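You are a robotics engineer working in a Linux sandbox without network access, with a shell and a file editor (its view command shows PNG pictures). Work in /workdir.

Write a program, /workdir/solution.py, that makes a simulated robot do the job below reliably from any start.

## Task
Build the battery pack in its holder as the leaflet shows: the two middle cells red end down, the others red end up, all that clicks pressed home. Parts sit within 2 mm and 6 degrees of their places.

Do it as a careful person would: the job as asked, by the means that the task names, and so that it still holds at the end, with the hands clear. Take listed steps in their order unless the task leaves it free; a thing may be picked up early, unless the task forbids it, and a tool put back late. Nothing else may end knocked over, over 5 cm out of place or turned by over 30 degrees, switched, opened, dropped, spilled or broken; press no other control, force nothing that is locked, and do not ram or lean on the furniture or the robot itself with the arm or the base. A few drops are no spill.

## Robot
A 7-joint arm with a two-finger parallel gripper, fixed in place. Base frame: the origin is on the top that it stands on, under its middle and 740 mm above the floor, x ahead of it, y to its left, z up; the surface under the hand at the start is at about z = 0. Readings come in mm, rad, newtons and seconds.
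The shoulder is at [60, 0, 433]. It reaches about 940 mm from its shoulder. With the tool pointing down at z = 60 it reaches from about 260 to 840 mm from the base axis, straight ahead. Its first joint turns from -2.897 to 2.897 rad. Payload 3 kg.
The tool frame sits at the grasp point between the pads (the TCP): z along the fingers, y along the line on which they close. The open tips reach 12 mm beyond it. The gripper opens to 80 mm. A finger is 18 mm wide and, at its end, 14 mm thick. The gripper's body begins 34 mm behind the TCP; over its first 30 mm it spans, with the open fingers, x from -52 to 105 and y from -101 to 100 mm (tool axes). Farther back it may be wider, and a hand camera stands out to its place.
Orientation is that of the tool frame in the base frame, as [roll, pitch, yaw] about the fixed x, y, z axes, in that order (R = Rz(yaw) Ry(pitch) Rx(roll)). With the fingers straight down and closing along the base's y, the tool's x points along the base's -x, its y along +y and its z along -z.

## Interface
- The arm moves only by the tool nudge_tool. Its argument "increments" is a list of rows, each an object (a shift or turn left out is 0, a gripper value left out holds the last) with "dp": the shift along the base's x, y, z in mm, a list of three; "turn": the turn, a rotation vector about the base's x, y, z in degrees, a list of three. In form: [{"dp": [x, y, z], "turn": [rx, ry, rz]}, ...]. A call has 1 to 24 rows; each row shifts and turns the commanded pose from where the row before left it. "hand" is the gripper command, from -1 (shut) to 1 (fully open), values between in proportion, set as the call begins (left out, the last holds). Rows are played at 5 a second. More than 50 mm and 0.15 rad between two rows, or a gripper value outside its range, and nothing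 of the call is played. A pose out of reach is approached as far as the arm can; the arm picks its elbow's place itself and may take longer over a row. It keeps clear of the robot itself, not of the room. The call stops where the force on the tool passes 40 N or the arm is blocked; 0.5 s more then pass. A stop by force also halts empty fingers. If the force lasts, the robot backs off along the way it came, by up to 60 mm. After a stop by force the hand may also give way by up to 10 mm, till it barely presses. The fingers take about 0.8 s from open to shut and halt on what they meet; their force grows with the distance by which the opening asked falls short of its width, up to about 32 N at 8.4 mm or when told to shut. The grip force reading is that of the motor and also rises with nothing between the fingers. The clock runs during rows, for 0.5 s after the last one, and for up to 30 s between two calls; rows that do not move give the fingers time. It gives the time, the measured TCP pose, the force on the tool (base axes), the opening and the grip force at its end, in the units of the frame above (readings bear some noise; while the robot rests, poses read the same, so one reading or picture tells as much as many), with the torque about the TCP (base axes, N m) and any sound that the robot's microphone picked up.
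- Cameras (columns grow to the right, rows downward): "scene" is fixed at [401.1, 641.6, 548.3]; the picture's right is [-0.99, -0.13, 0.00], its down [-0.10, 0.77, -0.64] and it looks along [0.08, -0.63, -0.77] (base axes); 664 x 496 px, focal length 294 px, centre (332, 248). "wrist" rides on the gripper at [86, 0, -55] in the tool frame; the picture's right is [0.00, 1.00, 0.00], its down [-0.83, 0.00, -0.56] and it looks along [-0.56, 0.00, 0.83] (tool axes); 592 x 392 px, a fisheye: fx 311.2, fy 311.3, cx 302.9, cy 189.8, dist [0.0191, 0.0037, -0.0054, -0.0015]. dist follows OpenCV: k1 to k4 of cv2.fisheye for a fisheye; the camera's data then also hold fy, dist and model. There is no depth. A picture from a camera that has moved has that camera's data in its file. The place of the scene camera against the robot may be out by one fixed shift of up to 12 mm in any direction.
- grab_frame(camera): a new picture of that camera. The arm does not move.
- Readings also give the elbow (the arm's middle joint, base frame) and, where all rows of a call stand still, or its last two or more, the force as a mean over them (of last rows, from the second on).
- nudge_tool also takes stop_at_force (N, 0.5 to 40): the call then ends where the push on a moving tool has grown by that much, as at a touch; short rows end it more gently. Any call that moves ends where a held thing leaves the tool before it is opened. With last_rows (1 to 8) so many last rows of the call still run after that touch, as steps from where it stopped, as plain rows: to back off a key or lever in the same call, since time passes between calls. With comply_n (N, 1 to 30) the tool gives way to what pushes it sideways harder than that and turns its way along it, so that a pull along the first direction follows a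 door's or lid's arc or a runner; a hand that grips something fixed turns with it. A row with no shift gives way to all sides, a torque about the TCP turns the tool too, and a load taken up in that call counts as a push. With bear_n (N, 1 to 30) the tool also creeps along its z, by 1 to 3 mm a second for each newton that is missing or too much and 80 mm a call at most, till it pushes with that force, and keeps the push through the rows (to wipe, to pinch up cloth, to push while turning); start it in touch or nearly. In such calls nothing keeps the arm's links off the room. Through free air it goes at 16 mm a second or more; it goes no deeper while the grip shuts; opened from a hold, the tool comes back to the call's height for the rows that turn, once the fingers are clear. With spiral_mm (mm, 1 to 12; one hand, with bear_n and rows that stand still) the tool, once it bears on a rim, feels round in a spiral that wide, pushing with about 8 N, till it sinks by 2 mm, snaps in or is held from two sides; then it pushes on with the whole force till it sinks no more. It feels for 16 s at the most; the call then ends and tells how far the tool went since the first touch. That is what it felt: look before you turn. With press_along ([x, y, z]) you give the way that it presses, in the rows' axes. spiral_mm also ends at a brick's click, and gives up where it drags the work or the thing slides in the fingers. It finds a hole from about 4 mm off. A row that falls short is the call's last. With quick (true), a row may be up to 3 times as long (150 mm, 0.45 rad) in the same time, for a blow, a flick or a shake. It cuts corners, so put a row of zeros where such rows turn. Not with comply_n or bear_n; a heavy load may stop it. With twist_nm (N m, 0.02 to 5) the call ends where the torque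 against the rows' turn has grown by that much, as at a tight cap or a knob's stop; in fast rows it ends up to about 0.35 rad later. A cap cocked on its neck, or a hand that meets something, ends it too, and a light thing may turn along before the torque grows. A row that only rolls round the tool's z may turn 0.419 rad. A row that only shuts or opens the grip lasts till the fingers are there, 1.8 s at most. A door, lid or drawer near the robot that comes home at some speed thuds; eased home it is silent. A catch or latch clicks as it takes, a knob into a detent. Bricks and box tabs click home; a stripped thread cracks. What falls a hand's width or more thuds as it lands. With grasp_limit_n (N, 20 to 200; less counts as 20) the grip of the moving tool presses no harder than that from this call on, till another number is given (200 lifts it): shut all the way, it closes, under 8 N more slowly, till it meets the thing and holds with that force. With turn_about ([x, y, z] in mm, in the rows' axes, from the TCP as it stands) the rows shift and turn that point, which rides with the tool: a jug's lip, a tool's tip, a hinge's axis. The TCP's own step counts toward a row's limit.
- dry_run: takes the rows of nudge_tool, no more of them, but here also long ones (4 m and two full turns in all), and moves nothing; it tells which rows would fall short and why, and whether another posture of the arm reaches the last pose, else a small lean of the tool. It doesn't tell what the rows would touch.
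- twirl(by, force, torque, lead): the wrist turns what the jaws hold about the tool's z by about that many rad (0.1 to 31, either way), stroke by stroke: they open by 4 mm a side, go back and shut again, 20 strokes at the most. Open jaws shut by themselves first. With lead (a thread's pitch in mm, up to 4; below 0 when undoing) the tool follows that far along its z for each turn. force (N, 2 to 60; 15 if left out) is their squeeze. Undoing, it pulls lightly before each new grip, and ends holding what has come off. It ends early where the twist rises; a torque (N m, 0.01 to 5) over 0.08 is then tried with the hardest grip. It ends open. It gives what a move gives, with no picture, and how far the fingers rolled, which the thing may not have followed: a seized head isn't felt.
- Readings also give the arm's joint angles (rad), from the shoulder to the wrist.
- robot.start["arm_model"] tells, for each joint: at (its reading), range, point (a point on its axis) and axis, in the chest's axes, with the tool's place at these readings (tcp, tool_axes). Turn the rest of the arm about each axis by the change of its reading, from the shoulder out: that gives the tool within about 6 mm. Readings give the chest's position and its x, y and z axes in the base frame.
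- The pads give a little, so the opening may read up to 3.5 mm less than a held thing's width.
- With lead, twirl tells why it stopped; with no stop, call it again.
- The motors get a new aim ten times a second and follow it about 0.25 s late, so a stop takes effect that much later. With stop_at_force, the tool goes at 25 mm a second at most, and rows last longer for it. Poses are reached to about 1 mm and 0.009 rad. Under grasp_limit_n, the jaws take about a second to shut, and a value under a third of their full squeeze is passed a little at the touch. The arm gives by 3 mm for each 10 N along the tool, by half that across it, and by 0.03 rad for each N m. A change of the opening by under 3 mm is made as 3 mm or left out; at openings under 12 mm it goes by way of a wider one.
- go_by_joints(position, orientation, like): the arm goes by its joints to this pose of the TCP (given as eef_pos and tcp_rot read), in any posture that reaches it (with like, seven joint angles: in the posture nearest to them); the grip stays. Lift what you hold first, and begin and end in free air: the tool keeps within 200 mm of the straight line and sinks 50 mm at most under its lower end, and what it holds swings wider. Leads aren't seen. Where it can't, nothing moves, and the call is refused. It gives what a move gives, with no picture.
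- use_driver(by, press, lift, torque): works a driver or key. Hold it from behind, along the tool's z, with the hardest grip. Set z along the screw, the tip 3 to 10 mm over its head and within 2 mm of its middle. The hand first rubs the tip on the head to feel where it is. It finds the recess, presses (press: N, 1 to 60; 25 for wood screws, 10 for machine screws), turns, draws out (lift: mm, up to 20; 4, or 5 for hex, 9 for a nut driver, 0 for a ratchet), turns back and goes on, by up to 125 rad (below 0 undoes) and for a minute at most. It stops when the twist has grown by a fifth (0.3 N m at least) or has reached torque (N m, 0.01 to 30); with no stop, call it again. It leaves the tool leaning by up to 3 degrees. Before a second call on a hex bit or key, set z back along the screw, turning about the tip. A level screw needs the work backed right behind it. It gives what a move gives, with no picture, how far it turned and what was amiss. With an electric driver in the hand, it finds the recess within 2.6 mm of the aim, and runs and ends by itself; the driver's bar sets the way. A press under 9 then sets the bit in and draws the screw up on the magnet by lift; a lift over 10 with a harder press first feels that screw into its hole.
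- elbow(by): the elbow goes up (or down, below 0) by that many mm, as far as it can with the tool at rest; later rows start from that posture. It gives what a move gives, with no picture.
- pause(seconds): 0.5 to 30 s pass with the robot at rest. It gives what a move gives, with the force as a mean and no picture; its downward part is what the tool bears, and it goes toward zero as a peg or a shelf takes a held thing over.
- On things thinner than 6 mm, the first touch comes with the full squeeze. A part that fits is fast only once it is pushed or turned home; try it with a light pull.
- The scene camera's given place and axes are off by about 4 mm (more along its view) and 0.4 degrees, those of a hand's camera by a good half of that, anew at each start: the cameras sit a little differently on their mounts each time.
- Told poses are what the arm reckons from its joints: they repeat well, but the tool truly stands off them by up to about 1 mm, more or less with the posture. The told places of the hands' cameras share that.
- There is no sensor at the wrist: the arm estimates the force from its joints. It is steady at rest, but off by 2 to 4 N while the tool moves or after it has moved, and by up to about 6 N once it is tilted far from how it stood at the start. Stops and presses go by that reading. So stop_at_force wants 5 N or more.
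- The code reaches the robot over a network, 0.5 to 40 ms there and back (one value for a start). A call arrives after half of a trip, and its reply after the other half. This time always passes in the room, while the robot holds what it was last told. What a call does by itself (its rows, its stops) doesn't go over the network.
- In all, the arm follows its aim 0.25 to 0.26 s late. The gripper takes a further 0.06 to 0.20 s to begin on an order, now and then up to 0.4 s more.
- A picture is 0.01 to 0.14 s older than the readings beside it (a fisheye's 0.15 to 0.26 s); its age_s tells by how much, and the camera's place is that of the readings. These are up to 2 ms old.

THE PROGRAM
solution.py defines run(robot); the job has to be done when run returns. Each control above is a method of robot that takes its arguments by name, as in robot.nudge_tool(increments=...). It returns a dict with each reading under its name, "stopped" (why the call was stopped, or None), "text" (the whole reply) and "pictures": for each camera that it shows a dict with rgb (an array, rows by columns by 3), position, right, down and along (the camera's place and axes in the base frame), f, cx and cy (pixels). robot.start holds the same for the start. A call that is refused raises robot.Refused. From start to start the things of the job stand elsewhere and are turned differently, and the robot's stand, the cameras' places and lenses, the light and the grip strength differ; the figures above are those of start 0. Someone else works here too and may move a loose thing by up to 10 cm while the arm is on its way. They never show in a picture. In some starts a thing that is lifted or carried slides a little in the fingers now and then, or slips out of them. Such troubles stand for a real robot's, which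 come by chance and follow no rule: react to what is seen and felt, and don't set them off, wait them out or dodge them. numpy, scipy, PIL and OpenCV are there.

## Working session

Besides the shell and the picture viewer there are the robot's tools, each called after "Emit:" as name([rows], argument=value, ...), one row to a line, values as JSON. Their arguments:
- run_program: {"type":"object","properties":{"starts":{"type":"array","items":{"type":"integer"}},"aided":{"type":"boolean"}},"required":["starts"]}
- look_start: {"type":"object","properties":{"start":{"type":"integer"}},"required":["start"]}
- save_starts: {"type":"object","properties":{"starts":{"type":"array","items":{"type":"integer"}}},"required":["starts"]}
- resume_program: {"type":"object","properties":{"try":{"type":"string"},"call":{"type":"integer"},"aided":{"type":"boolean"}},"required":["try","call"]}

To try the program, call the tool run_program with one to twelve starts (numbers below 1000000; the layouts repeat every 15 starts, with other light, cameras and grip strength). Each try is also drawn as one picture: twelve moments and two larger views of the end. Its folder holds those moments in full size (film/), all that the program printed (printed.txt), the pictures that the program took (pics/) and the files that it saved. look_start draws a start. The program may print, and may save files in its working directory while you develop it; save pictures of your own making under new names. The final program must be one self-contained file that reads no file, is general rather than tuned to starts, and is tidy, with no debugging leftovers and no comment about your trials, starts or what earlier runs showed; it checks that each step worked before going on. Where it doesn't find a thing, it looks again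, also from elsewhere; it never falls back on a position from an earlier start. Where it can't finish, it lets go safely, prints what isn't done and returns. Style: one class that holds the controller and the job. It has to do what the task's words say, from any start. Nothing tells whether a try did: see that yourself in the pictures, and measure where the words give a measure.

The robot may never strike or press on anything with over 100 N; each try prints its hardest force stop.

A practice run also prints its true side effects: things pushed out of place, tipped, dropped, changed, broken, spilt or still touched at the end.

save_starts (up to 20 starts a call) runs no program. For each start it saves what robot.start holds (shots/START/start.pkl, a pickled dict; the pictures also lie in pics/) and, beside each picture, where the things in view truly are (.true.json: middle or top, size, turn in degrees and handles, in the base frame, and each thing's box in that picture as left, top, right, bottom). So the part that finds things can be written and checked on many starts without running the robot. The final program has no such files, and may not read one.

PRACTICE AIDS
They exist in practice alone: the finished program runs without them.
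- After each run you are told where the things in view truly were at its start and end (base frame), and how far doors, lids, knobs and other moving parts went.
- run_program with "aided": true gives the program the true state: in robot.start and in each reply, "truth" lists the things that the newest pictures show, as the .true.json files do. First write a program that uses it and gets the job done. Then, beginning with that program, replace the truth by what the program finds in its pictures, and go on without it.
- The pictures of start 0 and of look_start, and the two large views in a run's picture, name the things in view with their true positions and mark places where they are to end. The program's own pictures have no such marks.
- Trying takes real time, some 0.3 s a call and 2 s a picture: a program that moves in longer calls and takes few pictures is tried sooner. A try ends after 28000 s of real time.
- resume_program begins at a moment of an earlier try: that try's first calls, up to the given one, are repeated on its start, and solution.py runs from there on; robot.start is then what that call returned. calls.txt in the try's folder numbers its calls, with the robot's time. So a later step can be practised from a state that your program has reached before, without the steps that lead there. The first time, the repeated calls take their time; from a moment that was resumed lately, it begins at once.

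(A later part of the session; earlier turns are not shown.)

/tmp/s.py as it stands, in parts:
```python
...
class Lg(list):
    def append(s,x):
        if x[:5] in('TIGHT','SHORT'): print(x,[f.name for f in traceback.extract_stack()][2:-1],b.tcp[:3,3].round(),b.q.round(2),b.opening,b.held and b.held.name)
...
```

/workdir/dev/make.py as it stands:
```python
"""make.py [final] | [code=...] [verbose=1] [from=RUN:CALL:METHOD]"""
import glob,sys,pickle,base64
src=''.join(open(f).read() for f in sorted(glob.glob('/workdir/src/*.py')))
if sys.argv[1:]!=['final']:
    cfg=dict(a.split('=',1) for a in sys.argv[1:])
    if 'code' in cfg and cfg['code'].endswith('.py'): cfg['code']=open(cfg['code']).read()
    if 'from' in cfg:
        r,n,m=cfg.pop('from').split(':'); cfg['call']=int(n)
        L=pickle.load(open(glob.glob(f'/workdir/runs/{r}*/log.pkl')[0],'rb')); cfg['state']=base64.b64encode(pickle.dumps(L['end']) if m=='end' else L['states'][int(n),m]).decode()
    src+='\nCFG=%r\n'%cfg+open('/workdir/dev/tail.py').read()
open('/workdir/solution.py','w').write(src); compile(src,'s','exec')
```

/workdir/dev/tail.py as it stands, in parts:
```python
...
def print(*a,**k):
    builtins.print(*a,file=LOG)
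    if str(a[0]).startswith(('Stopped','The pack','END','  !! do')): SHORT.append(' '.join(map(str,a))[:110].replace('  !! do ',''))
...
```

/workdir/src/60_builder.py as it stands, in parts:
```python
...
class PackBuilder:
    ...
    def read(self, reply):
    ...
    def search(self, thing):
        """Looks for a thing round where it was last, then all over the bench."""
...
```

```bash
cd /workdir && cut -c1-220 runs/038_start127/log.txt
```

```text
  find_holder@0 holder c=[ 549.8 -104.8    8.3] up=[ 0. -0.  1.] yaw -180.0 mount [ 0.1 -0.4 -5.7] [-0.3  0.2 -0.1] leaflet [-32. 240.   2.] [18s]
  survey@37 missing ['foot'] [45s]
  locate@64 fuse c=[ 540.5 -153.2    9. ] up=[ 0.61  0.79 -0.02] yaw -89.5 truth d=[-0.5 -0.2  0. ] yaw -88.0 tilt 90 
  plan_shift@70 w 19 gap 6 tcp(part) [10.6  8.3  8.9] tilt 15 cam +15 -> [ 367. -291.    9.] up [ 1.  1. -0.] 
  pick@70 w 16.8 off [ 0.1 -0.1  0.5] [-0.4 -0.   0.2] 
    check_hold@85 sup 0.87 [-0.5  0.4 -0.3] [ 0.3  0.  -0.3] true [-0.5 -0.1 -0.2]
  locate@89 fuse c=[ 370.1 -301.2    3.2] up=[1.   0.04 0.07] yaw 108.9 truth d=[-0.9 -0.2  0.2] yaw 137.0 tilt 90 
  locate@96 board c=[578.9  38.7  15.7] up=[ 0.31 -0.08  0.95] yaw -168.7 truth d=[-0.1 -0.3 -0.3] yaw -169.0 tilt 18 
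  plan_shift@102 w 4 gap 6 tcp(part) [ 5.6  0.  15.3] tilt 19 cam -4 -> [ 470. -281.   -0.] up [0. 0. 1.] 
  pick@102 w 3.6 off [0.2 0.  0.7] [ 0.1 -0.2  0. ] 
      112 go_by_joints {} [576.7  38.3 119.9] F [ 2.2 -0.8 -0.5] w 0.0 the held thing left the tool; the comman 
  !! put_down the board slipped out of the fingers
  survey@113 missing [] [21s]
  locate@160 board c=[582.1  26.9  14.4] up=[ 0.29 -0.05  0.96] yaw -173.1 truth d=[ 0.1 -0.1 -0.6] yaw -173.0 tilt 17 [5s]
  plan_shift@166 w 4 gap 6 tcp(part) [ 5.6 -0.  15.3] tilt 17 cam +3 -> [ 470. -281.   -0.] up [-0. -0.  1.] 
  pick@166 w 3.6 off [0.1 0.  0.2] [ 0.1 -0.1 -0.1] 
    check_hold@180 sup 0.68 [-0.1 -0.  -0. ] [-0.1  0.1 -0. ] true [ 0.9 -0.5  0. ]
  locate@184 board c=[ 469.8 -280.1    4.6] up=[0. 0. 1.] yaw 150.8 truth d=[-0.2 -0.1 -0.4] yaw 151.0 tilt 0 
END calls 190 real 259 wait 157 sim 440
```

```bash
cd /workdir && cat dev/drops.py; python - <<'E'
import glob,re,collections
C=collections.defaultdict(list)
for f in sorted(glob.glob('runs/02[589]_*/log.txt')+glob.glob('runs/03[3-6]_*/log.txt')):
    L=open(f).read().split('\n')
    for i,l in enumerate(L):
        m=re.search(r'!! (pick|put_down|insert) the (.*) slipped out',l)
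        if m:
            z=[re.search(r'\[ *([-\d.]+) +([-\d.]+) +([-\d.]+) *\] F',x) for x in L[i-3:i] if 'left the tool' in x]
            for k in L[i+1:i+14]:
                n=re.search(r'locate@\d+ '+m.group(2)+r' c=\[(.*?)\] up=\[(.*?)\].*tilt (\d+)',k)
                if n: C[m.group(2)].append('%s>%s/%d'%(round(float(z[-1].group(3))) if z and z[-1] else '?',n.group(3),float(n.group(1).split()[2]))); break
for k,v in C.items(): print(k,len(v),' '.join(v))
E
```

```text
exec(open('/workdir/dev/off.py').read())
import re,glob,pickle
for d in sorted(sum([glob.glob('/workdir/runs/%s_start*'%r) for r in sys.argv[1:]],[])):
    L=pickle.load(open(d+'/log.pkl','rb')); H=[t['T'] for t in L['end']['things'] if t['name']=='holder'][0]
    if H is None: continue
    txt=open(d+'/log.txt').read().split('\n'); C={n:(name,k,r) for n,name,k,r in L['calls']}
    for i,l in enumerate(txt):
        m=re.match(r'  !! do the (.*) slipped',l)
        if not m: continue
        n=None
        for b in txt[i-1:i-5:-1]:
            q=re.match(r'\s+(\d+) (nudge|go_by|pause)',b)
            if q: n=int(q[1]); break
        if n is None: continue
        p=np.array(C[n][2]['eef_pos']); p0=np.array(C[max(k for k in C if k<n)][2]['eef_pos']); c=None
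        for b in txt[i:i+12]:
            q=re.match(r'  (search|locate)@\d+ %s c=\[(.*?)\] up=\[(.*?)\].*?(tilt \d+)?( \[\d+s\])? *$'%m[1],b)
            if q: c=np.array(q[2].split(),float); tl=q[4]; break
        h=lambda p:apply(inv(H),p).round().astype(int)
        print(d[-11:],m[1][:9].ljust(9),C[n][0][:5],h(p0),h(p),'->',None if c is None else (h(c).tolist(),int(norm((c-p)[:2])),tl))
cell 28 ?>180/32 ?>0/32 191>90/9 ?>0/33 98>90/8 ?>0/32 ?>180/32 190>0/32 192>0/32 185>90/9 49>90/9 170>0/32 119>0/32 ?>0/32 ?>0/32 78>90/9 191>180/32 ?>0/32 112>90/9 191>0/32 87>0/32 43>90/9 167>180/32 120>90/9 ?>0/32 85>0/36 193>90/8 192>0/32
upper spacer 2 120>0/7 117>0/6
insulating plate 7 ?>0/1 ?>0/1 ?>0/1 ?>0/1 ?>0/2 ?>0/2 90>0/18
fuse 9 ?>90/2 ?>90/2 ?>90/2 ?>90/13 119>90/2 150>90/2 90>90/2 108>90/3 34>90/2
sleeve 11 91>90/28 189>180/36 122>90/28 188>0/36 167>90/28 ?>90/28 235>76/36 157>90/27 120>90/28 242>90/27 ?>90/27
lower spacer 3 ?>0/10 ?>0/10 90>0/9
wide bus plate 2 ?>0/8 120>0/8
foot 12 ?>0/5 119>90/37 90>0/5 59>17/16 120>0/22 60>9/11 85>0/5 120>0/22 67>0/5 58>0/5 119>0/5 63>0/14
lid 2 49>0/15 46>0/15
cap 3 ?>180/5 ?>180/5 ?>156/124
indicator 1 120>0/6
narrow bus plate 1 120>0/7
```

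```bash
cd /workdir && python dev/make.py
```

```text
(no output)
```

Emit:
run_program(starts=[132,133,134,135,136,137,138,139,140,141,142,143], aided=true)

```text
start 132: the program ran to its end; ended at 1537 s after 1115 calls; force stops 0; side effects: none; picture: runs/039_start132/film.png
truly, at the start (base frame, mm): pack foot middle [339.0, -22.0, 6.0], turned 49.0 degrees; lower cell spacer middle [615.0, -124.0, 10.0], turned -129.0 degrees; lithium cell middle [631.0, -566.0, 33.0], turned -160.0 degrees; lithium cell middle [698.0, -527.0, 33.0], turned 34.0 degrees; lithium cell middle [645.0, -249.0, 33.0], turned 50.0 degrees; lithium cell middle [531.0, -367.0, 33.0], turned 104.0 degrees; lithium cell middle [647.0, -192.0, 33.0], turned 166.0 degrees; lithium cell middle [490.0, -399.0, 33.0], turned 27.0 degrees; upper cell spacer middle [271.0, 99.0, 7.0], turned -54.0 degrees; wide bus plate middle [209.0, -97.0, 8.0], turned 89.0 degrees; narrow bus plate middle [442.0, -102.0, 8.0], turned -137.0 degrees; insulating plate middle [762.0, -414.0, 18.0], turned 136.0 degrees; protection board middle [567.0, -286.0, 19.0], turned -26.0 degrees; red fuse middle [761.0, -251.0, 3.0], turned -44.0 degrees; charge indicator middle [552.0, -160.0, 7.0], turned -103.0 degrees; pack sleeve middle [494.0, -41.0, 28.0], turned 147.0 degrees
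truly, at the end (base frame, mm): pack foot middle [527.0, -251.0, 15.0], turned -45.0 degrees; pack sleeve middle [527.0, -251.0, 58.0], turned -45.0 degrees; pack lid middle [527.0, -251.0, 106.0], turned 135.0 degrees; dust cap middle [527.0, -251.0, 122.0], turned -151.0 degrees; cell board middle [619.0, -435.0, 8.0], turned 135.0 degrees; parts board middle [720.0, -372.0, 8.0], turned 136.0 degrees; leaflet middle [312.0, -511.0, 133.0], turned 151.0 degrees
The pack is built. | END calls 1115 real 1969 wait 1284 sim 1538

start 133: the program ran to its end; ended at 1668 s after 1193 calls; force stops 0; side effects: none; picture: runs/039_start133/film.png
truly, at the start (base frame, mm): pack foot middle [651.0, -582.0, 6.0], turned -151.0 degrees; lower cell spacer middle [546.0, -628.0, 10.0], turned -138.0 degrees; lithium cell middle [270.0, -122.0, 33.0], turned 81.0 degrees; lithium cell middle [335.0, 72.0, 33.0], turned 30.0 degrees; lithium cell middle [318.0, -114.0, 37.0], turned -79.0 degrees; lithium cell middle [381.0, -23.0, 33.0], turned -35.0 degrees; lithium cell middle [349.0, -439.0, 33.0], turned -127.0 degrees; lithium cell middle [491.0, -228.0, 33.0], turned -3.0 degrees; upper cell spacer middle [474.0, -424.0, 7.0], turned -122.0 degrees; wide bus plate middle [401.0, -386.0, 8.0], turned -95.0 degrees; narrow bus plate middle [711.0, -301.0, 8.0], turned 4.0 degrees; insulating plate middle [216.0, -172.0, 18.0], turned -58.0 degrees; protection board middle [517.0, -298.0, 10.0], turned 67.0 degrees; red fuse middle [333.0, -284.0, 6.0], turned 5.0 degrees; charge indicator middle [475.0, -117.0, 7.0], turned 147.0 degrees; pack sleeve middle [659.0, -429.0, 28.0], turned 152.0 degrees
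truly, at the end (base frame, mm): pack foot middle [428.0, -279.0, 15.0], turned -45.0 degrees; pack sleeve middle [428.0, -279.0, 58.0], turned 136.0 degrees; pack lid middle [428.0, -279.0, 106.0], turned -44.0 degrees; dust cap middle [428.0, -279.0, 122.0], turned -113.0 degrees; parts board middle [247.0, -222.0, 8.0], turned -58.0 degrees; cell board middle [336.0, -95.0, 8.0], turned -45.0 degrees; leaflet middle [695.0, -88.0, 133.0], turned -46.0 degrees
The pack is built. | END calls 1193 real 2134 wait 1392 sim 1668

start 134: the program ran to its end; ended at 1793 s after 1322 calls; force stops 0; side effects: none; picture: runs/039_start134/film.png
truly, at the start (base frame, mm): pack foot middle [257.0, 150.0, 6.0], turned 177.0 degrees; lower cell spacer middle [373.0, 181.0, 10.0], turned -134.0 degrees; lithium cell middle [867.0, 135.0, 33.0], turned -170.0 degrees; lithium cell middle [827.0, 26.0, 33.0], turned -145.0 degrees; lithium cell middle [734.0, 153.0, 37.0], turned 151.0 degrees; lithium cell middle [772.0, 9.0, 33.0], turned 162.0 degrees; lithium cell middle [613.0, 126.0, 33.0], turned 125.0 degrees; lithium cell middle [681.0, 28.0, 33.0], turned -82.0 degrees; upper cell spacer middle [391.0, 314.0, 7.0], turned -78.0 degrees; wide bus plate middle [457.0, 208.0, 8.0], turned 81.0 degrees; narrow bus plate middle [490.0, 72.0, 8.0], turned -24.0 degrees; insulating plate middle [839.0, 257.0, 18.0], turned 175.0 degrees; protection board middle [595.0, 59.0, 5.0], turned 164.0 degrees; red fuse middle [584.0, 294.0, 3.0], turned 168.0 degrees; charge indicator middle [700.0, 370.0, 7.0], turned 158.0 degrees; pack sleeve middle [284.0, 47.0, 28.0], turned -108.0 degrees
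truly, at the end (base frame, mm): 
Stopped, as the fuse has moved in the fingers. Not done: fuse, indicator, sleeve, lid, cap. | END calls 1322 real 1825 wait 1136 sim 1793

start 135: the program ran to its end; ended at 1489 s after 1077 calls; force stops 0; side effects: none; picture: runs/039_start135/film.png
truly, at the start (base frame, mm): pack foot middle [352.0, 339.0, 6.0], turned -97.0 degrees; lower cell spacer middle [408.0, 38.0, 10.0], turned 15.0 degrees; lithium cell middle [862.0, 174.0, 33.0], turned -168.0 degrees; lithium cell middle [786.0, -3.0, 33.0], turned 28.0 degrees; lithium cell middle [777.0, 173.0, 37.0], turned 146.0 degrees; lithium cell middle [615.0, 65.0, 33.0], turned 169.0 degrees; lithium cell middle [432.0, 339.0, 33.0], turned 39.0 degrees; lithium cell middle [747.0, 43.0, 33.0], turned -130.0 degrees; upper cell spacer middle [131.0, 317.0, 7.0], turned -93.0 degrees; wide bus plate middle [573.0, 369.0, 8.0], turned -78.0 degrees; narrow bus plate middle [488.0, 106.0, 8.0], turned 104.0 degrees; insulating plate middle [814.0, 277.0, 18.0], turned 174.0 degrees; protection board middle [472.0, 197.0, 14.0], turned 32.0 degrees; red fuse middle [566.0, 278.0, 3.0], turned 165.0 degrees; charge indicator middle [704.0, 35.0, 7.0], turned -36.0 degrees; pack sleeve middle [225.0, 161.0, 28.0], turned 151.0 degrees
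truly, at the end (base frame, mm): pack foot middle [550.0, 195.0, 15.0], turned 180.0 degrees; pack sleeve middle [550.0, 195.0, 58.0], turned -179.0 degrees; pack lid middle [550.0, 195.0, 106.0], turned -180.0 degrees; dust cap middle [550.0, 195.0, 122.0], turned 40.0 degrees; parts board middle [755.0, 283.0, 8.0], turned 174.0 degrees; cell board middle [777.0, 147.0, 8.0], turned 180.0 degrees; leaflet middle [492.0, -153.0, 133.0], turned -174.0 degrees
The pack is built. | END calls 1077 real 1943 wait 1261 sim 1489

start 136: the program ran to its end; ended at 1605 s after 1134 calls; force stops 0; side effects: none; picture: runs/039_start136/film.png
truly, at the start (base frame, mm): pack foot middle [628.0, -116.0, 6.0], turned 77.0 degrees; lower cell spacer middle [725.0, 196.0, 10.0], turned 10.0 degrees; lithium cell middle [236.0, 83.0, 37.0], turned 47.0 degrees; lithium cell middle [271.0, 254.0, 33.0], turned 156.0 degrees; lithium cell middle [282.0, 97.0, 37.0], turned -17.0 degrees; lithium cell middle [267.0, 146.0, 37.0], turned -7.0 degrees; lithium cell middle [423.0, -80.0, 33.0], turned -41.0 degrees; lithium cell middle [467.0, 173.0, 33.0], turned 16.0 degrees; upper cell spacer middle [877.0, 122.0, 7.0], turned -14.0 degrees; wide bus plate middle [512.0, -116.0, 8.0], turned -157.0 degrees; narrow bus plate middle [797.0, -28.0, 8.0], turned -49.0 degrees; insulating plate middle [225.0, -3.0, 18.0], turned -1.0 degrees; protection board middle [468.0, 59.0, 21.0], turned 170.0 degrees; red fuse middle [587.0, -13.0, 3.0], turned -18.0 degrees; charge indicator middle [393.0, 267.0, 7.0], turned 112.0 degrees; pack sleeve middle [567.0, 174.0, 28.0], turned -39.0 degrees
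truly, at the end (base frame, mm): pack foot middle [500.0, 55.0, 15.0], turned 180.0 degrees; pack sleeve middle [500.0, 55.0, 58.0], turned -179.0 degrees; pack lid middle [500.0, 55.0, 106.0], turned 1.0 degrees; dust cap middle [500.0, 55.0, 122.0], turned 45.0 degrees; parts board middle [284.0, -5.0, 8.0], turned -1.0 degrees; cell board middle [275.0, 122.0, 8.0], turned 17.0 degrees; leaflet middle [503.0, 402.0, 133.0], turned 1.0 degrees
The pack is built. | END calls 1134 real 2285 wait 1538 sim 1605

start 137: the program ran to its end; ended at 1549 s after 1124 calls; force stops 0; side effects: none; picture: runs/039_start137/film.png
truly, at the start (base frame, mm): pack foot middle [475.0, -2.0, 6.0], turned 173.0 degrees; lower cell spacer middle [212.0, -45.0, 10.0], turned 36.0 degrees; lithium cell middle [905.0, -95.0, 33.0], turned -93.0 degrees; lithium cell middle [802.0, -188.0, 37.0], turned -167.0 degrees; lithium cell middle [755.0, -136.0, 37.0], turned 145.0 degrees; lithium cell middle [753.0, -300.0, 33.0], turned 80.0 degrees; lithium cell middle [643.0, -119.0, 33.0], turned -35.0 degrees; lithium cell middle [546.0, -284.0, 33.0], turned 165.0 degrees; upper cell spacer middle [95.0, -221.0, 7.0], turned -82.0 degrees; wide bus plate middle [694.0, -283.0, 8.0], turned -175.0 degrees; narrow bus plate middle [203.0, -282.0, 8.0], turned 156.0 degrees; insulating plate middle [811.0, -47.0, 18.0], turned 168.0 degrees; protection board middle [855.0, -249.0, 5.0], turned 72.0 degrees; red fuse middle [597.0, -212.0, 3.0], turned 159.0 degrees; charge indicator middle [406.0, -100.0, 7.0], turned 53.0 degrees; pack sleeve middle [349.0, 36.0, 28.0], turned -126.0 degrees
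truly, at the end (base frame, mm): pack foot middle [550.0, -104.0, 15.0], turned -180.0 degrees; pack sleeve middle [550.0, -104.0, 58.0], turned 180.0 degrees; pack lid middle [550.0, -104.0, 106.0], turned 180.0 degrees; dust cap middle [550.0, -104.0, 122.0], turned -32.0 degrees; cell board middle [754.0, -162.0, 8.0], turned 179.0 degrees; parts board middle [754.0, -35.0, 8.0], turned 168.0 degrees; leaflet middle [524.0, -443.0, 133.0], turned -178.0 degrees
The pack is built. | END calls 1124 real 2108 wait 1433 sim 1549

start 138: the program did not end by itself; ended at 766 s after 551 calls; force stops 0; side effects: none; picture: runs/039_start138/film.png
truly, at the start (base frame, mm): pack foot middle [430.0, 286.0, 6.0], turned 76.0 degrees; lower cell spacer middle [322.0, 363.0, 10.0], turned -170.0 degrees; lithium cell middle [885.0, 101.0, 33.0], turned -148.0 degrees; lithium cell middle [677.0, -32.0, 33.0], turned -98.0 degrees; lithium cell middle [659.0, 151.0, 33.0], turned 43.0 degrees; lithium cell middle [745.0, 104.0, 37.0], turned 156.0 degrees; lithium cell middle [566.0, 87.0, 33.0], turned 50.0 degrees; lithium cell middle [609.0, 68.0, 33.0], turned -77.0 degrees; upper cell spacer middle [175.0, 334.0, 7.0], turned 15.0 degrees; wide bus plate middle [572.0, 342.0, 8.0], turned -149.0 degrees; narrow bus plate middle [316.0, 207.0, 8.0], turned -70.0 degrees; insulating plate middle [812.0, 287.0, 18.0], turned -168.0 degrees; protection board middle [414.0, 288.0, 15.0], turned -148.0 degrees; red fuse middle [454.0, 68.0, 14.0], turned -54.0 degrees; charge indicator middle [569.0, 42.0, 7.0], turned 65.0 degrees; pack sleeve middle [231.0, 36.0, 28.0], turned -98.0 degrees
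truly, at the end (base frame, mm): pack foot middle [550.0, 196.0, 16.0], turned -180.0 degrees; lower cell spacer middle [549.0, 196.0, 26.0], turned 0.0 degrees; lithium cell middle [885.0, 101.0, 33.0], turned -148.0 degrees; lithium cell middle [571.0, 184.0, 48.0], turned -14.0 degrees; lithium cell middle [571.0, 208.0, 48.0], turned 98.0 degrees; lithium cell middle [527.0, 208.0, 49.0], turned 155.0 degrees; lithium cell middle [550.0, 208.0, 48.0], turned 78.0 degrees; lithium cell middle [549.0, 184.0, 48.0], turned 56.0 degrees; upper cell spacer middle [175.0, 334.0, 7.0], turned 15.0 degrees; wide bus plate middle [572.0, 342.0, 8.0], turned -149.0 degrees; narrow bus plate middle [316.0, 207.0, 8.0], turned -70.0 degrees; insulating plate middle [812.0, 287.0, 18.0], turned -168.0 degrees; protection board middle [726.0, 19.0, 5.0], turned -178.0 degrees; red fuse middle [262.0, 261.0, 3.0], turned 133.0 degrees; charge indicator middle [569.0, 42.0, 7.0], turned 65.0 degrees; pack sleeve middle [231.0, 36.0, 28.0], turned -98.0 degrees

start 139: the program ran to its end; ended at 1459 s after 1046 calls; force stops 0; side effects: none; picture: runs/039_start139/film.png
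truly, at the start (base frame, mm): pack foot middle [434.0, 328.0, 6.0], turned -145.0 degrees; lower cell spacer middle [567.0, 360.0, 10.0], turned -24.0 degrees; lithium cell middle [830.0, 144.0, 37.0], turned -168.0 degrees; lithium cell middle [688.0, 37.0, 33.0], turned -83.0 degrees; lithium cell middle [785.0, 159.0, 37.0], turned 129.0 degrees; lithium cell middle [602.0, 28.0, 33.0], turned -172.0 degrees; lithium cell middle [454.0, 215.0, 33.0], turned 156.0 degrees; lithium cell middle [645.0, 81.0, 33.0], turned -94.0 degrees; upper cell spacer middle [164.0, 329.0, 7.0], turned 25.0 degrees; wide bus plate middle [376.0, 193.0, 8.0], turned 158.0 degrees; narrow bus plate middle [290.0, 39.0, 8.0], turned -31.0 degrees; insulating plate middle [811.0, 289.0, 18.0], turned 153.0 degrees; protection board middle [550.0, 99.0, 5.0], turned -72.0 degrees; red fuse middle [543.0, 289.0, 3.0], turned -36.0 degrees; charge indicator middle [594.0, 265.0, 7.0], turned 118.0 degrees; pack sleeve middle [282.0, 297.0, 28.0], turned 115.0 degrees
truly, at the end (base frame, mm): pack foot middle [550.0, 195.0, 15.0], turned -180.0 degrees; pack sleeve middle [550.0, 195.0, 58.0], turned 1.0 degrees; pack lid middle [550.0, 195.0, 106.0], turned -179.0 degrees; dust cap middle [550.0, 195.0, 122.0], turned -131.0 degrees; cell board middle [777.0, 134.0, 8.0], turned 162.0 degrees; leaflet middle [557.0, -108.0, 133.0], turned 179.0 degrees; parts board middle [758.0, 316.0, 8.0], turned 153.0 degrees
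The pack is built. | END calls 1046 real 1908 wait 1221 sim 1459

start 140: the program ran to its end; ended at 1599 s after 1165 calls; force stops 0; side effects: none; picture: runs/039_start140/film.png
truly, at the start (base frame, mm): pack foot middle [680.0, -171.0, 6.0], turned 169.0 degrees; lower cell spacer middle [413.0, -155.0, 10.0], turned -54.0 degrees; lithium cell middle [761.0, -466.0, 33.0], turned -99.0 degrees; lithium cell middle [499.0, -453.0, 33.0], turned -106.0 degrees; lithium cell middle [647.0, -313.0, 33.0], turned 130.0 degrees; lithium cell middle [549.0, -530.0, 33.0], turned -129.0 degrees; lithium cell middle [581.0, -196.0, 33.0], turned 107.0 degrees; lithium cell middle [383.0, -267.0, 33.0], turned -73.0 degrees; upper cell spacer middle [283.0, 95.0, 7.0], turned 139.0 degrees; wide bus plate middle [231.0, -140.0, 8.0], turned -46.0 degrees; narrow bus plate middle [539.0, -88.0, 8.0], turned 18.0 degrees; insulating plate middle [815.0, -352.0, 18.0], turned 135.0 degrees; protection board middle [464.0, -357.0, 5.0], turned 16.0 degrees; red fuse middle [468.0, -226.0, 13.0], turned 113.0 degrees; charge indicator middle [658.0, -553.0, 7.0], turned 179.0 degrees; pack sleeve middle [272.0, -58.0, 28.0], turned 155.0 degrees
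truly, at the end (base frame, mm): pack foot middle [527.0, -251.0, 15.0], turned -45.0 degrees; pack sleeve middle [527.0, -251.0, 58.0], turned 135.0 degrees; pack lid middle [527.0, -251.0, 106.0], turned -45.0 degrees; dust cap middle [527.0, -251.0, 122.0], turned 90.0 degrees; cell board middle [619.0, -435.0, 8.0], turned 135.0 degrees; parts board middle [774.0, -310.0, 8.0], turned 135.0 degrees; leaflet middle [261.0, -459.0, 133.0], turned 130.0 degrees
The pack is built. | END calls 1165 real 2078 wait 1396 sim 1599

start 141: the program ran to its end; ended at 1805 s after 1317 calls; force stops 0; side effects: none; picture: runs/039_start141/film.png
truly, at the start (base frame, mm): pack foot middle [651.0, -42.0, 6.0], turned -30.0 degrees; lower cell spacer middle [548.0, -99.0, 10.0], turned -27.0 degrees; lithium cell middle [292.0, -136.0, 33.0], turned 109.0 degrees; lithium cell middle [209.0, 245.0, 33.0], turned 30.0 degrees; lithium cell middle [332.0, -131.0, 33.0], turned -62.0 degrees; lithium cell middle [325.0, 228.0, 33.0], turned 109.0 degrees; lithium cell middle [451.0, -76.0, 33.0], turned 8.0 degrees; lithium cell middle [394.0, 223.0, 33.0], turned -82.0 degrees; upper cell spacer middle [878.0, 153.0, 7.0], turned -142.0 degrees; wide bus plate middle [560.0, 168.0, 8.0], turned 62.0 degrees; narrow bus plate middle [464.0, 141.0, 8.0], turned 16.0 degrees; insulating plate middle [228.0, -7.0, 18.0], turned 3.0 degrees; protection board middle [580.0, 204.0, 6.0], turned -117.0 degrees; red fuse middle [647.0, -61.0, 11.0], turned 60.0 degrees; charge indicator middle [195.0, 95.0, 7.0], turned 41.0 degrees; pack sleeve middle [876.0, -45.0, 28.0], turned -176.0 degrees
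truly, at the end (base frame, mm): pack foot middle [500.0, 55.0, 15.0], turned 0.0 degrees; pack sleeve middle [500.0, 55.0, 58.0], turned 0.0 degrees; pack lid middle [500.0, 55.0, 106.0], turned 0.0 degrees; dust cap middle [500.0, 55.0, 122.0], turned 115.0 degrees; cell board middle [305.0, 120.0, 8.0], turned 0.0 degrees; parts board middle [287.0, -3.0, 8.0], turned 3.0 degrees; leaflet middle [429.0, 394.0, 133.0], turned 6.0 degrees
The pack is built. | END calls 1317 real 2176 wait 1417 sim 1805

start 142: the program ran to its end; ended at 1935 s after 1359 calls; force stops 0; side effects: none; picture: runs/039_start142/film.png
truly, at the start (base frame, mm): pack foot middle [550.0, 51.0, 6.0], turned -93.0 degrees; lower cell spacer middle [242.0, 16.0, 10.0], turned -53.0 degrees; lithium cell middle [818.0, -131.0, 33.0], turned -51.0 degrees; lithium cell middle [907.0, -96.0, 33.0], turned 129.0 degrees; lithium cell middle [707.0, -160.0, 37.0], turned 140.0 degrees; lithium cell middle [701.0, -212.0, 37.0], turned 150.0 degrees; lithium cell middle [542.0, -239.0, 33.0], turned -124.0 degrees; lithium cell middle [738.0, -284.0, 33.0], turned 61.0 degrees; upper cell spacer middle [137.0, -205.0, 7.0], turned 50.0 degrees; wide bus plate middle [439.0, -194.0, 8.0], turned 114.0 degrees; narrow bus plate middle [442.0, 45.0, 8.0], turned -46.0 degrees; insulating plate middle [809.0, -40.0, 18.0], turned -180.0 degrees; protection board middle [579.0, 39.0, 16.0], turned -169.0 degrees; red fuse middle [551.0, -145.0, 13.0], turned -93.0 degrees; charge indicator middle [452.0, -47.0, 7.0], turned 103.0 degrees; pack sleeve middle [260.0, -154.0, 28.0], turned -174.0 degrees
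truly, at the end (base frame, mm): pack foot middle [550.0, -104.0, 15.0], turned 0.0 degrees; pack sleeve middle [550.0, -104.0, 58.0], turned -179.0 degrees; pack lid middle [550.0, -104.0, 106.0], turned -180.0 degrees; dust cap middle [550.0, -104.0, 122.0], turned -102.0 degrees; cell board middle [704.0, -186.0, 8.0], turned 174.0 degrees; parts board middle [750.0, -40.0, 8.0], turned -180.0 degrees; leaflet middle [590.0, -439.0, 133.0], turned -173.0 degrees
The pack is built. | END calls 1359 real 2281 wait 1489 sim 1936

start 143: the program ran to its end; ended at 1567 s after 1156 calls; force stops 0; side effects: none; picture: runs/039_start143/film.png
truly, at the start (base frame, mm): pack foot middle [598.0, -502.0, 6.0], turned 97.0 degrees; lower cell spacer middle [776.0, -327.0, 10.0], turned 63.0 degrees; lithium cell middle [272.0, -121.0, 33.0], turned -15.0 degrees; lithium cell middle [405.0, -6.0, 33.0], turned -127.0 degrees; lithium cell middle [315.0, -104.0, 37.0], turned -77.0 degrees; lithium cell middle [350.0, -66.0, 37.0], turned -67.0 degrees; lithium cell middle [328.0, -414.0, 33.0], turned 50.0 degrees; lithium cell middle [486.0, -142.0, 33.0], turned 151.0 degrees; upper cell spacer middle [400.0, -432.0, 7.0], turned -133.0 degrees; wide bus plate middle [539.0, -286.0, 8.0], turned 17.0 degrees; narrow bus plate middle [419.0, -176.0, 8.0], turned -19.0 degrees; insulating plate middle [199.0, -142.0, 18.0], turned -45.0 degrees; protection board middle [348.0, -266.0, 13.0], turned -110.0 degrees; red fuse middle [290.0, -326.0, 3.0], turned -71.0 degrees; charge indicator middle [507.0, -449.0, 7.0], turned -99.0 degrees; pack sleeve middle [700.0, -553.0, 28.0], turned 35.0 degrees
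truly, at the end (base frame, mm): pack foot middle [428.0, -279.0, 15.0], turned -45.0 degrees; pack sleeve middle [428.0, -279.0, 58.0], turned 135.0 degrees; pack lid middle [428.0, -279.0, 106.0], turned 135.0 degrees; dust cap middle [428.0, -279.0, 122.0], turned -166.0 degrees; parts board middle [240.0, -184.0, 8.0], turned -45.0 degrees; cell board middle [333.0, -85.0, 8.0], turned -43.0 degrees; leaflet middle [555.0, 38.0, 133.0], turned -44.0 degrees
The pack is built. | END calls 1156 real 2167 wait 1460 sim 1567
```

```bash
cd /workdir && ls -la runs/039_start138 | head -20; tail -25 runs/039_start138/log.txt | cut -c1-220; echo ----; cat runs/039_start138/printed.txt | tail -20; tail -8 runs/039_start138/calls.txt; free -g; nproc; df -h /workdir /tmp | cat
```

```text
total 1524
drwxr-xr-x   4 agent agent    4096 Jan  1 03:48 .
drwxr-xr-x 142 agent agent    4096 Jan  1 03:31 ..
-rw-r--r--   1 agent agent   12316 Jan  1  1970 calls.txt
drwxr-xr-x   2 agent agent    4096 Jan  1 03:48 film
-rw-r--r--   1 agent agent 1403185 Jan  1  1970 film.png
-rw-r--r--   1 agent agent    8365 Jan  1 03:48 log.txt
drwxr-xr-x   2 agent agent   12288 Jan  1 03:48 pics
-rw-r--r--   1 agent agent       0 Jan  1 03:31 printed.txt
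-rw-r--r--   1 agent agent   99212 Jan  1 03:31 solution.py
    line_up@466 base [ 1.1 -1.1  0.2]
    sink@468 True [ 0.2 -0.1 13.2] F [0.3 0.2 1.3]
    inspect@476 [ 0.2 -0.5 -0.2] [-0.1  0.7 -0. ]  d=[-0.5  0.4 -0.6] yaw 98.0 tilt 0
=== do 5 cell call 476 t 673
  locate@476 cell c=[675.8 -31.3  32.5] up=[-0. -0.  1.] yaw -88.8 truth d=[-1.2  0.7 -0.5] yaw -98.0 tilt 0 
  plan_insertion@484 w 18 gap 6 tcp(part) [-0.   0.  67.8] tilt 0 cam +0 -> [571. 183.  16.] up [-0.  0.  1.] 
  pick@484 w 17.0 off [-0.5 -0.1  0.5] [-0.  -0.1  0.1] 
    check_hold@498 sup 0.91 [-0.1  0.3  0. ] [-0.1 -0.4  0.1] true [-0.7 -0.3 -0.5]
    line_up@498 base [ 1.1 -0.2 -0. ]
    check_hold@501 sup 0.89 [-0.1 -0.   0. ] [ 0.1 -0.1 -0. ] true [-0.6 -0.4 -0.1]
    line_up@501 base [ 1.  0. -0.]
    sink@503 True [ 0.3 -0.7 13.5] F [-1.4  0.   1.3]
    inspect@511 [ 0.1 -0.2 -0.2] [ 0.7  0.9 -0. ]  d=[-0.4 -0.6 -0.6] yaw -14.0 tilt 0
=== do 6 cell call 511 t 714
  locate@511 cell c=[743.9 104.7  35.9] up=[ 0. -0.  1.] yaw 179.8 truth d=[-1.1  0.7 -1.1] yaw 156.0 tilt 0 
  plan_insertion@517 w 18 gap 6 tcp(part) [ 0.  -0.  56.8] tilt 0 cam +0 -> [527. 208.  16.] up [ 0. -0.  1.] 
  pick@517 w 18.1 off [-0.5 -0.   0.4] [-0.  -0.1 -0.1] 
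    check_hold@531 sup 0.75 [-0.2  0.1 -0.1] [ 0.3  0.2 -0.1] true [-0.4  0.3  0. ]
    line_up@531 base [ 1.1 -0.6 -0.1]
    check_hold@534 sup 0.80 [0.1 0.1 0. ] [-0.2  0.2  0.1] true [-0.7  0.2 -0.4]
    line_up@534 base [ 0.9 -0.8 -0.1]
    sink@536 True [-0.9  0.8 13.4] F [0.4 1.2 1.9]
    inspect@544 [ 1.1 -0.4 -0.4] [-0.3 -0.5  0. ]  d=[-1.   0.3 -0.8] yaw 155.0 tilt 0
=== do 7 cell call 544 t 756
  locate@544 cell c=[883.9 100.8  32.4] up=[-0. -0.  1.] yaw -180.0 truth d=[-1.1 -0.2 -0.6] yaw -148.0 tilt 0 
----
544 755.6 s grab_frame
545 758.6 s go_by_joints
546 760.4 s go_by_joints
547 761.4 s pause
548 761.4 s grab_frame
549 764.4 s go_by_joints
550 765.5 s pause
551 765.5 s grab_frame
               total        used        free      shared  buff/cache   available
Mem:               3           0           3           0           0           3
Swap:              0           0           0
2
Filesystem      Size  Used Avail Use% Mounted on
/dev/vda        252G   11G   72G  13% /
/dev/vda        252G   11G   72G  13% /
```

```bash
cd /workdir && awk '/=== do 13/{p=1} p' runs/039_start134/log.txt | cut -c1-200 | head -130
```

```text
=== do 13 fuse call 720 t 988
  locate@720 fuse c=[584.4 295.    3.4] up=[ 1.  0. -0.] yaw -1.2 truth d=[0.4 1.  0.4] yaw 168.0 tilt 90 [4s]
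  plan_shift@726 w 19 gap 6 tcp(part) [13.4 -4.9  9.5] tilt 23 cam +23 -> [382. 185.   3.] up [ 1.  0. -0.] 
  pick@726 w 16.6 off [ 0.8 -0.  -1.1] [-0.   0.2  0.1] 
    check_hold@742 sup 0.81 [ 0.6  0.3 -0.9] [-1.8  0.6  3.8] true [-0.9 -1.3  1.4]
  locate@746 fuse c=[375.6 179.5   3.3] up=[ 1. -0. -0.] yaw -178.5 truth d=[0.6 0.5 0.3] yaw 38.0 tilt 90 
  plan_insertion@753 w 19 gap 6 tcp(part) [14.3 -0.  17. ] tilt 30 cam -30 -> [575. 196.  93.] up [0. 0. 1.] 
  plan_insertion@753 w 19 gap 6 tcp(part) [14.3 -0.  13.5] tilt 30 cam -30 -> [575. 196.  93.] up [0. 0. 1.] 
  plan_shift@753 w 19 gap 6 tcp(part) [10.9 -0.  12.2] tilt 0 cam -0 -> [386. 203.   3.] up [ 1. -0.  0.] 
  pick@753 w 17.7 off [ 0.4  0.  -1.6] [-0.  -0.   0.2] 
    check_hold@766 sup 0.92 [-0.   0.1 -0. ] [-0.1 -0.2  0.1] true [-0.   1.   1.4]
  locate@770 fuse c=[391.2 196.3   3.4] up=[ 1. -0. -0.] yaw -145.2 truth d=[0.2 1.3 0.4] yaw 123.0 tilt 90 
  plan_insertion@777 w 19 gap 6 tcp(part) [13.7 -0.  13.2] tilt 30 cam -30 -> [575. 196.  93.] up [0. 0. 1.] 
  pick@777 w 17.7 off [-0.9  0.  -1.1] [-0.  -0.1  0.1] 
      792 go_by_joints {} [422.2 219.9 194.6] F [-0.1 -0.4 -0.8] w 0.0 the held thing left the tool; the comman heard: thud
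  !! insert the fuse slipped out of the fingers
  !! do the fuse slipped out of the fingers
=== do 13 fuse call 793 t 1090
  search@793 fuse c=[277.4  99.6   4. ] up=[ 0.13 -0.14  0.98] yaw -58.6 
  locate@793 fuse c=[279.3 102.6   9.8] up=[0. 0. 1.] yaw -64.6 [4s]
  plan_insertion@809 w 5 gap 6 tcp(part) [ 0.   2.9 23.2] tilt 15 cam +15 -> [575. 196.  93.] up [-0. -0.  1.] 
  locate@809 sleeve c=[283.7  46.6  28.5] up=[ 0. -1. -0.] yaw 71.9 [10s]
  plan_shift@826 w 74 gap 6 tcp(part) [ -0.  -19.7  25.1] tilt 30 cam -30 -> [335. 233.  29.] up [-0. -1. -0.] 
  pick@826 w 74.0 off [ 0.5 -0.1  0. ] [0.1 0.  0.2] 
    check_hold@841 sup 0.68 [0.3 0.  0. ] [-0.2  0.2 -0.5] true 
  locate@845 fuse c=[277.6 101.4   9.8] up=[-0. -0.  1.] yaw 107.5 
  plan_insertion@858 w 5 gap 6 tcp(part) [ 0.  -2.9 23.2] tilt 15 cam +15 -> [575. 196.  93.] up [0. 0. 1.] 
  pick@858 w 3.8 off [ 0.1 -0.   0.1] [-0.  -0.   0.1] 
    check_hold@873 sup 0.55 [0.6 0.1 0.4] [ 0.1  0.  -0. ] true [-0.8 -0.   0.8]
    line_up@873 base [ 0.4 -0.8 -0. ]
    check_hold@876 sup 0.72 [-1.   0.3  5.9] [-0.2  0.4  0.5] true [ 0.8 -1.3 -5. ]
  !! insert the fuse has moved in the fingers
  !! do the fuse has moved in the fingers
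    check_hold@881 sup 0.78 [-0.5 -0.4 -0.4] [ 0.1  0.  -0.1] true [ 2.2 -0.5 -4.6]
=== do 13 fuse call 886 t 1219
  locate@886 fuse c=[279.1 100.6   9.8] up=[0. 0. 1.] yaw 118.1 truth d=[1.1 0.6 0.8] yaw 117.0 tilt 180 
  plan_insertion@897 w 5 gap 6 tcp(part) [ 0.  -2.9 23.2] tilt 15 cam +15 -> [575. 196.  93.] up [0. 0. 1.] 
  pick@897 w 3.8 off [-0.5  0.   0.5] [ 0.  -0.   0.1] 
    check_hold@913 sup 0.74 [ 0.6 -0.2  1.7] [ 0.3  2.  -0.3] true [-3.9 -0.7 -0.6]
  !! insert the fuse has moved in the fingers
  !! do the fuse has moved in the fingers
    check_hold@917 sup 0.74 [-0.2  0.1 -0.1] [ 0.4 -0.  -0.1] true [-1.5  0.4 -1.4]
  survey@922 missing [] 
=== do 13 fuse call 952 t 1298
  locate@952 fuse c=[279.9 101.5   9.8] up=[0. 0. 1.] yaw 114.8 truth d=[-0.1  1.5  0.8] yaw 116.0 tilt 180 
  plan_insertion@962 w 5 gap 6 tcp(part) [ 0.  -4.7 23.5] tilt 23 cam +23 -> [575. 196.  93.] up [0. 0. 1.] 
  pick@962 w 3.8 off [ 0.3 -0.1  0.5] [-0.2 -0.1 -0. ] 
    check_hold@979 sup 0.69 [0.9 0.2 0.6] [-0. -0.  0.] true [-3.6 -0.  -0.6]
  !! insert the fuse has moved in the fingers
  !! do the fuse has moved in the fingers
    check_hold@984 sup 0.78 [-0.3  0.1 -0.2] [-0.5  0.   0. ] true [-2.1  0.  -0.1]
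=== do 13 fuse call 989 t 1349
  locate@989 fuse c=[281.1 101.4   9.8] up=[-0.  0.  1.] yaw -63.6 truth d=[1.1 0.4 0.8] yaw 116.0 tilt 180 
  plan_insertion@1000 w 5 gap 6 tcp(part) [ 0.   2.9 23.2] tilt 15 cam -15 -> [575. 196.  93.] up [-0. -0.  1.] 
  pick@1000 w 3.8 off [-0.2  0.   0. ] [ 0.   0.1 -0. ] 
    check_hold@1016 sup 0.69 [2.  0.5 4.6] [-0.8  3.8  0.5] true [-3.4  0.4 -2.7]
  !! insert the fuse has moved in the fingers
  !! do the fuse has moved in the fingers
    check_hold@1021 sup 0.64 [0.1 0.  0.1] [-0.1 -0.   0.1] true [-4.6 -0.6 -2.7]
=== do 13 fuse call 1026 t 1399
  locate@1026 fuse c=[281.9 101.6   9.8] up=[-0.  0.  1.] yaw 114.2 
  plan_insertion@1033 w 19 gap 6 tcp(part) [-2.5  0.  21.4] tilt 15 cam -15 -> [575. 196.  93.] up [0. 0. 1.] 
  !! pick the fuse is no longer where it was
  !! do the fuse is no longer where it was
  survey@1039 missing [] 
=== do 13 fuse call 1068 t 1453
  locate@1068 fuse c=[280.5 101.4   9.8] up=[-0.  0.  1.] yaw 114.9 
  plan_insertion@1079 w 19 gap 6 tcp(part) [-2.5  0.  21.4] tilt 15 cam +15 -> [575. 196.  93.] up [-0. -0.  1.] 
  pick@1079 w 17.7 off [-0.4  0.1  0.2] [ 0.2  0.1 -0.1] 
    check_hold@1098 sup 0.62 [-1.9  0.1  7.4] [-0.1 -2.4  0.1] true [ 3.5 -0.8 -5.8]
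  !! insert the fuse has moved in the fingers
  !! do the fuse has moved in the fingers
    check_hold@1104 sup 0.59 [ 0.1 -0.1  0. ] [-0.   0.2  0.1] true [ 2.3 -0.3 -6. ]
=== do 13 fuse call 1109 t 1509
  locate@1109 fuse c=[280.3 101.8   9.8] up=[ 0. -0.  1.] yaw 110.1 truth d=[1.3 0.8 0.8] yaw 115.0 tilt 180 
  plan_insertion@1119 w 5 gap 6 tcp(part) [-0.  -2.9 23.2] tilt 15 cam -15 -> [575. 196.  93.] up [0. 0. 1.] 
  pick@1119 w 3.8 off [0.4 0.  0.3] [-0.   0.  -0.3] 
    check_hold@1135 sup 0.65 [1.9 0.3 3.9] [-0.8  4.6  0.5] true [-3.7  0.3 -2.1]
  !! insert the fuse has moved in the fingers
  !! do the fuse has moved in the fingers
    check_hold@1139 sup 0.67 [0.1 0.1 0.1] [-0. -0.  0.] true [-5.5 -0.6 -2.4]
=== do 13 fuse call 1144 t 1558
  locate@1144 fuse c=[277.2 101.    9.8] up=[-0. -0.  1.] yaw 107.8 
  plan_insertion@1151 w 5 gap 6 tcp(part) [ 0.  -2.9 23.2] tilt 15 cam +15 -> [575. 196.  93.] up [0. 0. 1.] 
  pick@1151 w 3.8 off [-0.1 -0.   0.4] [-0.  -0.1  0. ] 
    check_hold@1167 sup 0.61 [-0.2 -0.2  3.1] [ 0.4  2.9 -0.1] true [-2.3 -0.7 -2.9]
  !! insert the fuse has moved in the fingers
  !! do the fuse has moved in the fingers
    check_hold@1172 sup 0.73 [-0.3 -0.2 -0.2] [ 0.7 -0.  -0.2] true [-0.3  0.5 -2.2]
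  survey@1177 missing [] 
=== do 13 fuse call 1206 t 1639
  locate@1206 fuse c=[278.3 102.8   9.8] up=[0. 0. 1.] yaw 115.1 truth d=[0.3 0.8 0.8] yaw 115.0 tilt 180 
  plan_insertion@1216 w 5 gap 6 tcp(part) [ 0.  -2.9 23.2] tilt 15 cam +15 -> [575. 196.  93.] up [0. 0. 1.] 
  pick@1216 w 3.8 off [-0.   0.   0.5] [ 0.   0.  -0.1] 
    check_hold@1232 sup 0.62 [ 0.6 -0.   0.4] [ 0.2  0.  -0.1] true [-2.7 -0.4 -0. ]
    line_up@1232 base [ 0.2 -0.9  0. ]
    check_hold@1235 sup 0.57 [ 1.2 -0.1  0.8] [ 0.1  0.  -0. ] true [-3.6 -0.4 -0.6]
  !! insert the fuse has moved in the fingers
  !! do the fuse has moved in the fingers
    check_hold@1240 sup 0.78 [-0.2  0.2 -0.1] [-0.5 -0.   0.1] true [-2.  -0.4 -0.1]
=== do 13 fuse call 1245 t 1692
  locate@1245 fuse c=[280.5 103.1   9.8] up=[ 0. -0.  1.] yaw 113.8 
  plan_insertion@1256 w 5 gap 6 tcp(part) [ 0.  -2.9 23.2] tilt 15 cam +15 -> [575. 196.  93.] up [0. 0. 1.] 
  pick@1256 w 3.8 off [0.2 0.  0.5] [ 0.1 -0.1 -0.2] 
    check_hold@1272 sup 0.76 [ 0.4 -0.1  2.4] [0.5 2.8 0.2] true [-2.5 -0.1 -1.9]
  !! insert the fuse has moved in the fingers
  !! do the fuse has moved in the fingers
    check_hold@1276 sup 0.76 [-0.3  0.2 -0.2] [-0.1 -0.1  0. ] true [-1.4 -0.2 -1.7]
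=== do 13 fuse call 1281 t 1740
  locate@1281 fuse c=[280.9 104.6   9.8] up=[0. 0. 1.] yaw 115.0 
  plan_insertion@1293 w 5 gap 6 tcp(part) [ 0.  -2.9 23.2] tilt 15 cam +15 -> [575. 196.  93.] up [0. 0. 1.] 
  pick@1293 w 3.8 off [0.3 0.  0.3] [ 0.  -0.  -0.1] 
    check_hold@1310 sup 0.67 [-1.4  0.1  6.3] [ 0.2 -0.8  0.2] true [ 1.  -0.3 -5.4]
  !! insert the fuse has moved in the fingers
  !! do the fuse has moved in the fingers
    check_hold@1315 sup 0.77 [-0.2 -0.3 -0.1] [ 0.3 -0.  -0.1] true [ 3.3  0.2 -5.5]
Stopped, as the fuse has moved in the fingers. Not done: fuse, indicator, sleeve, lid, cap.
END calls 1322 real 1825 wait 1136 sim 1793
```

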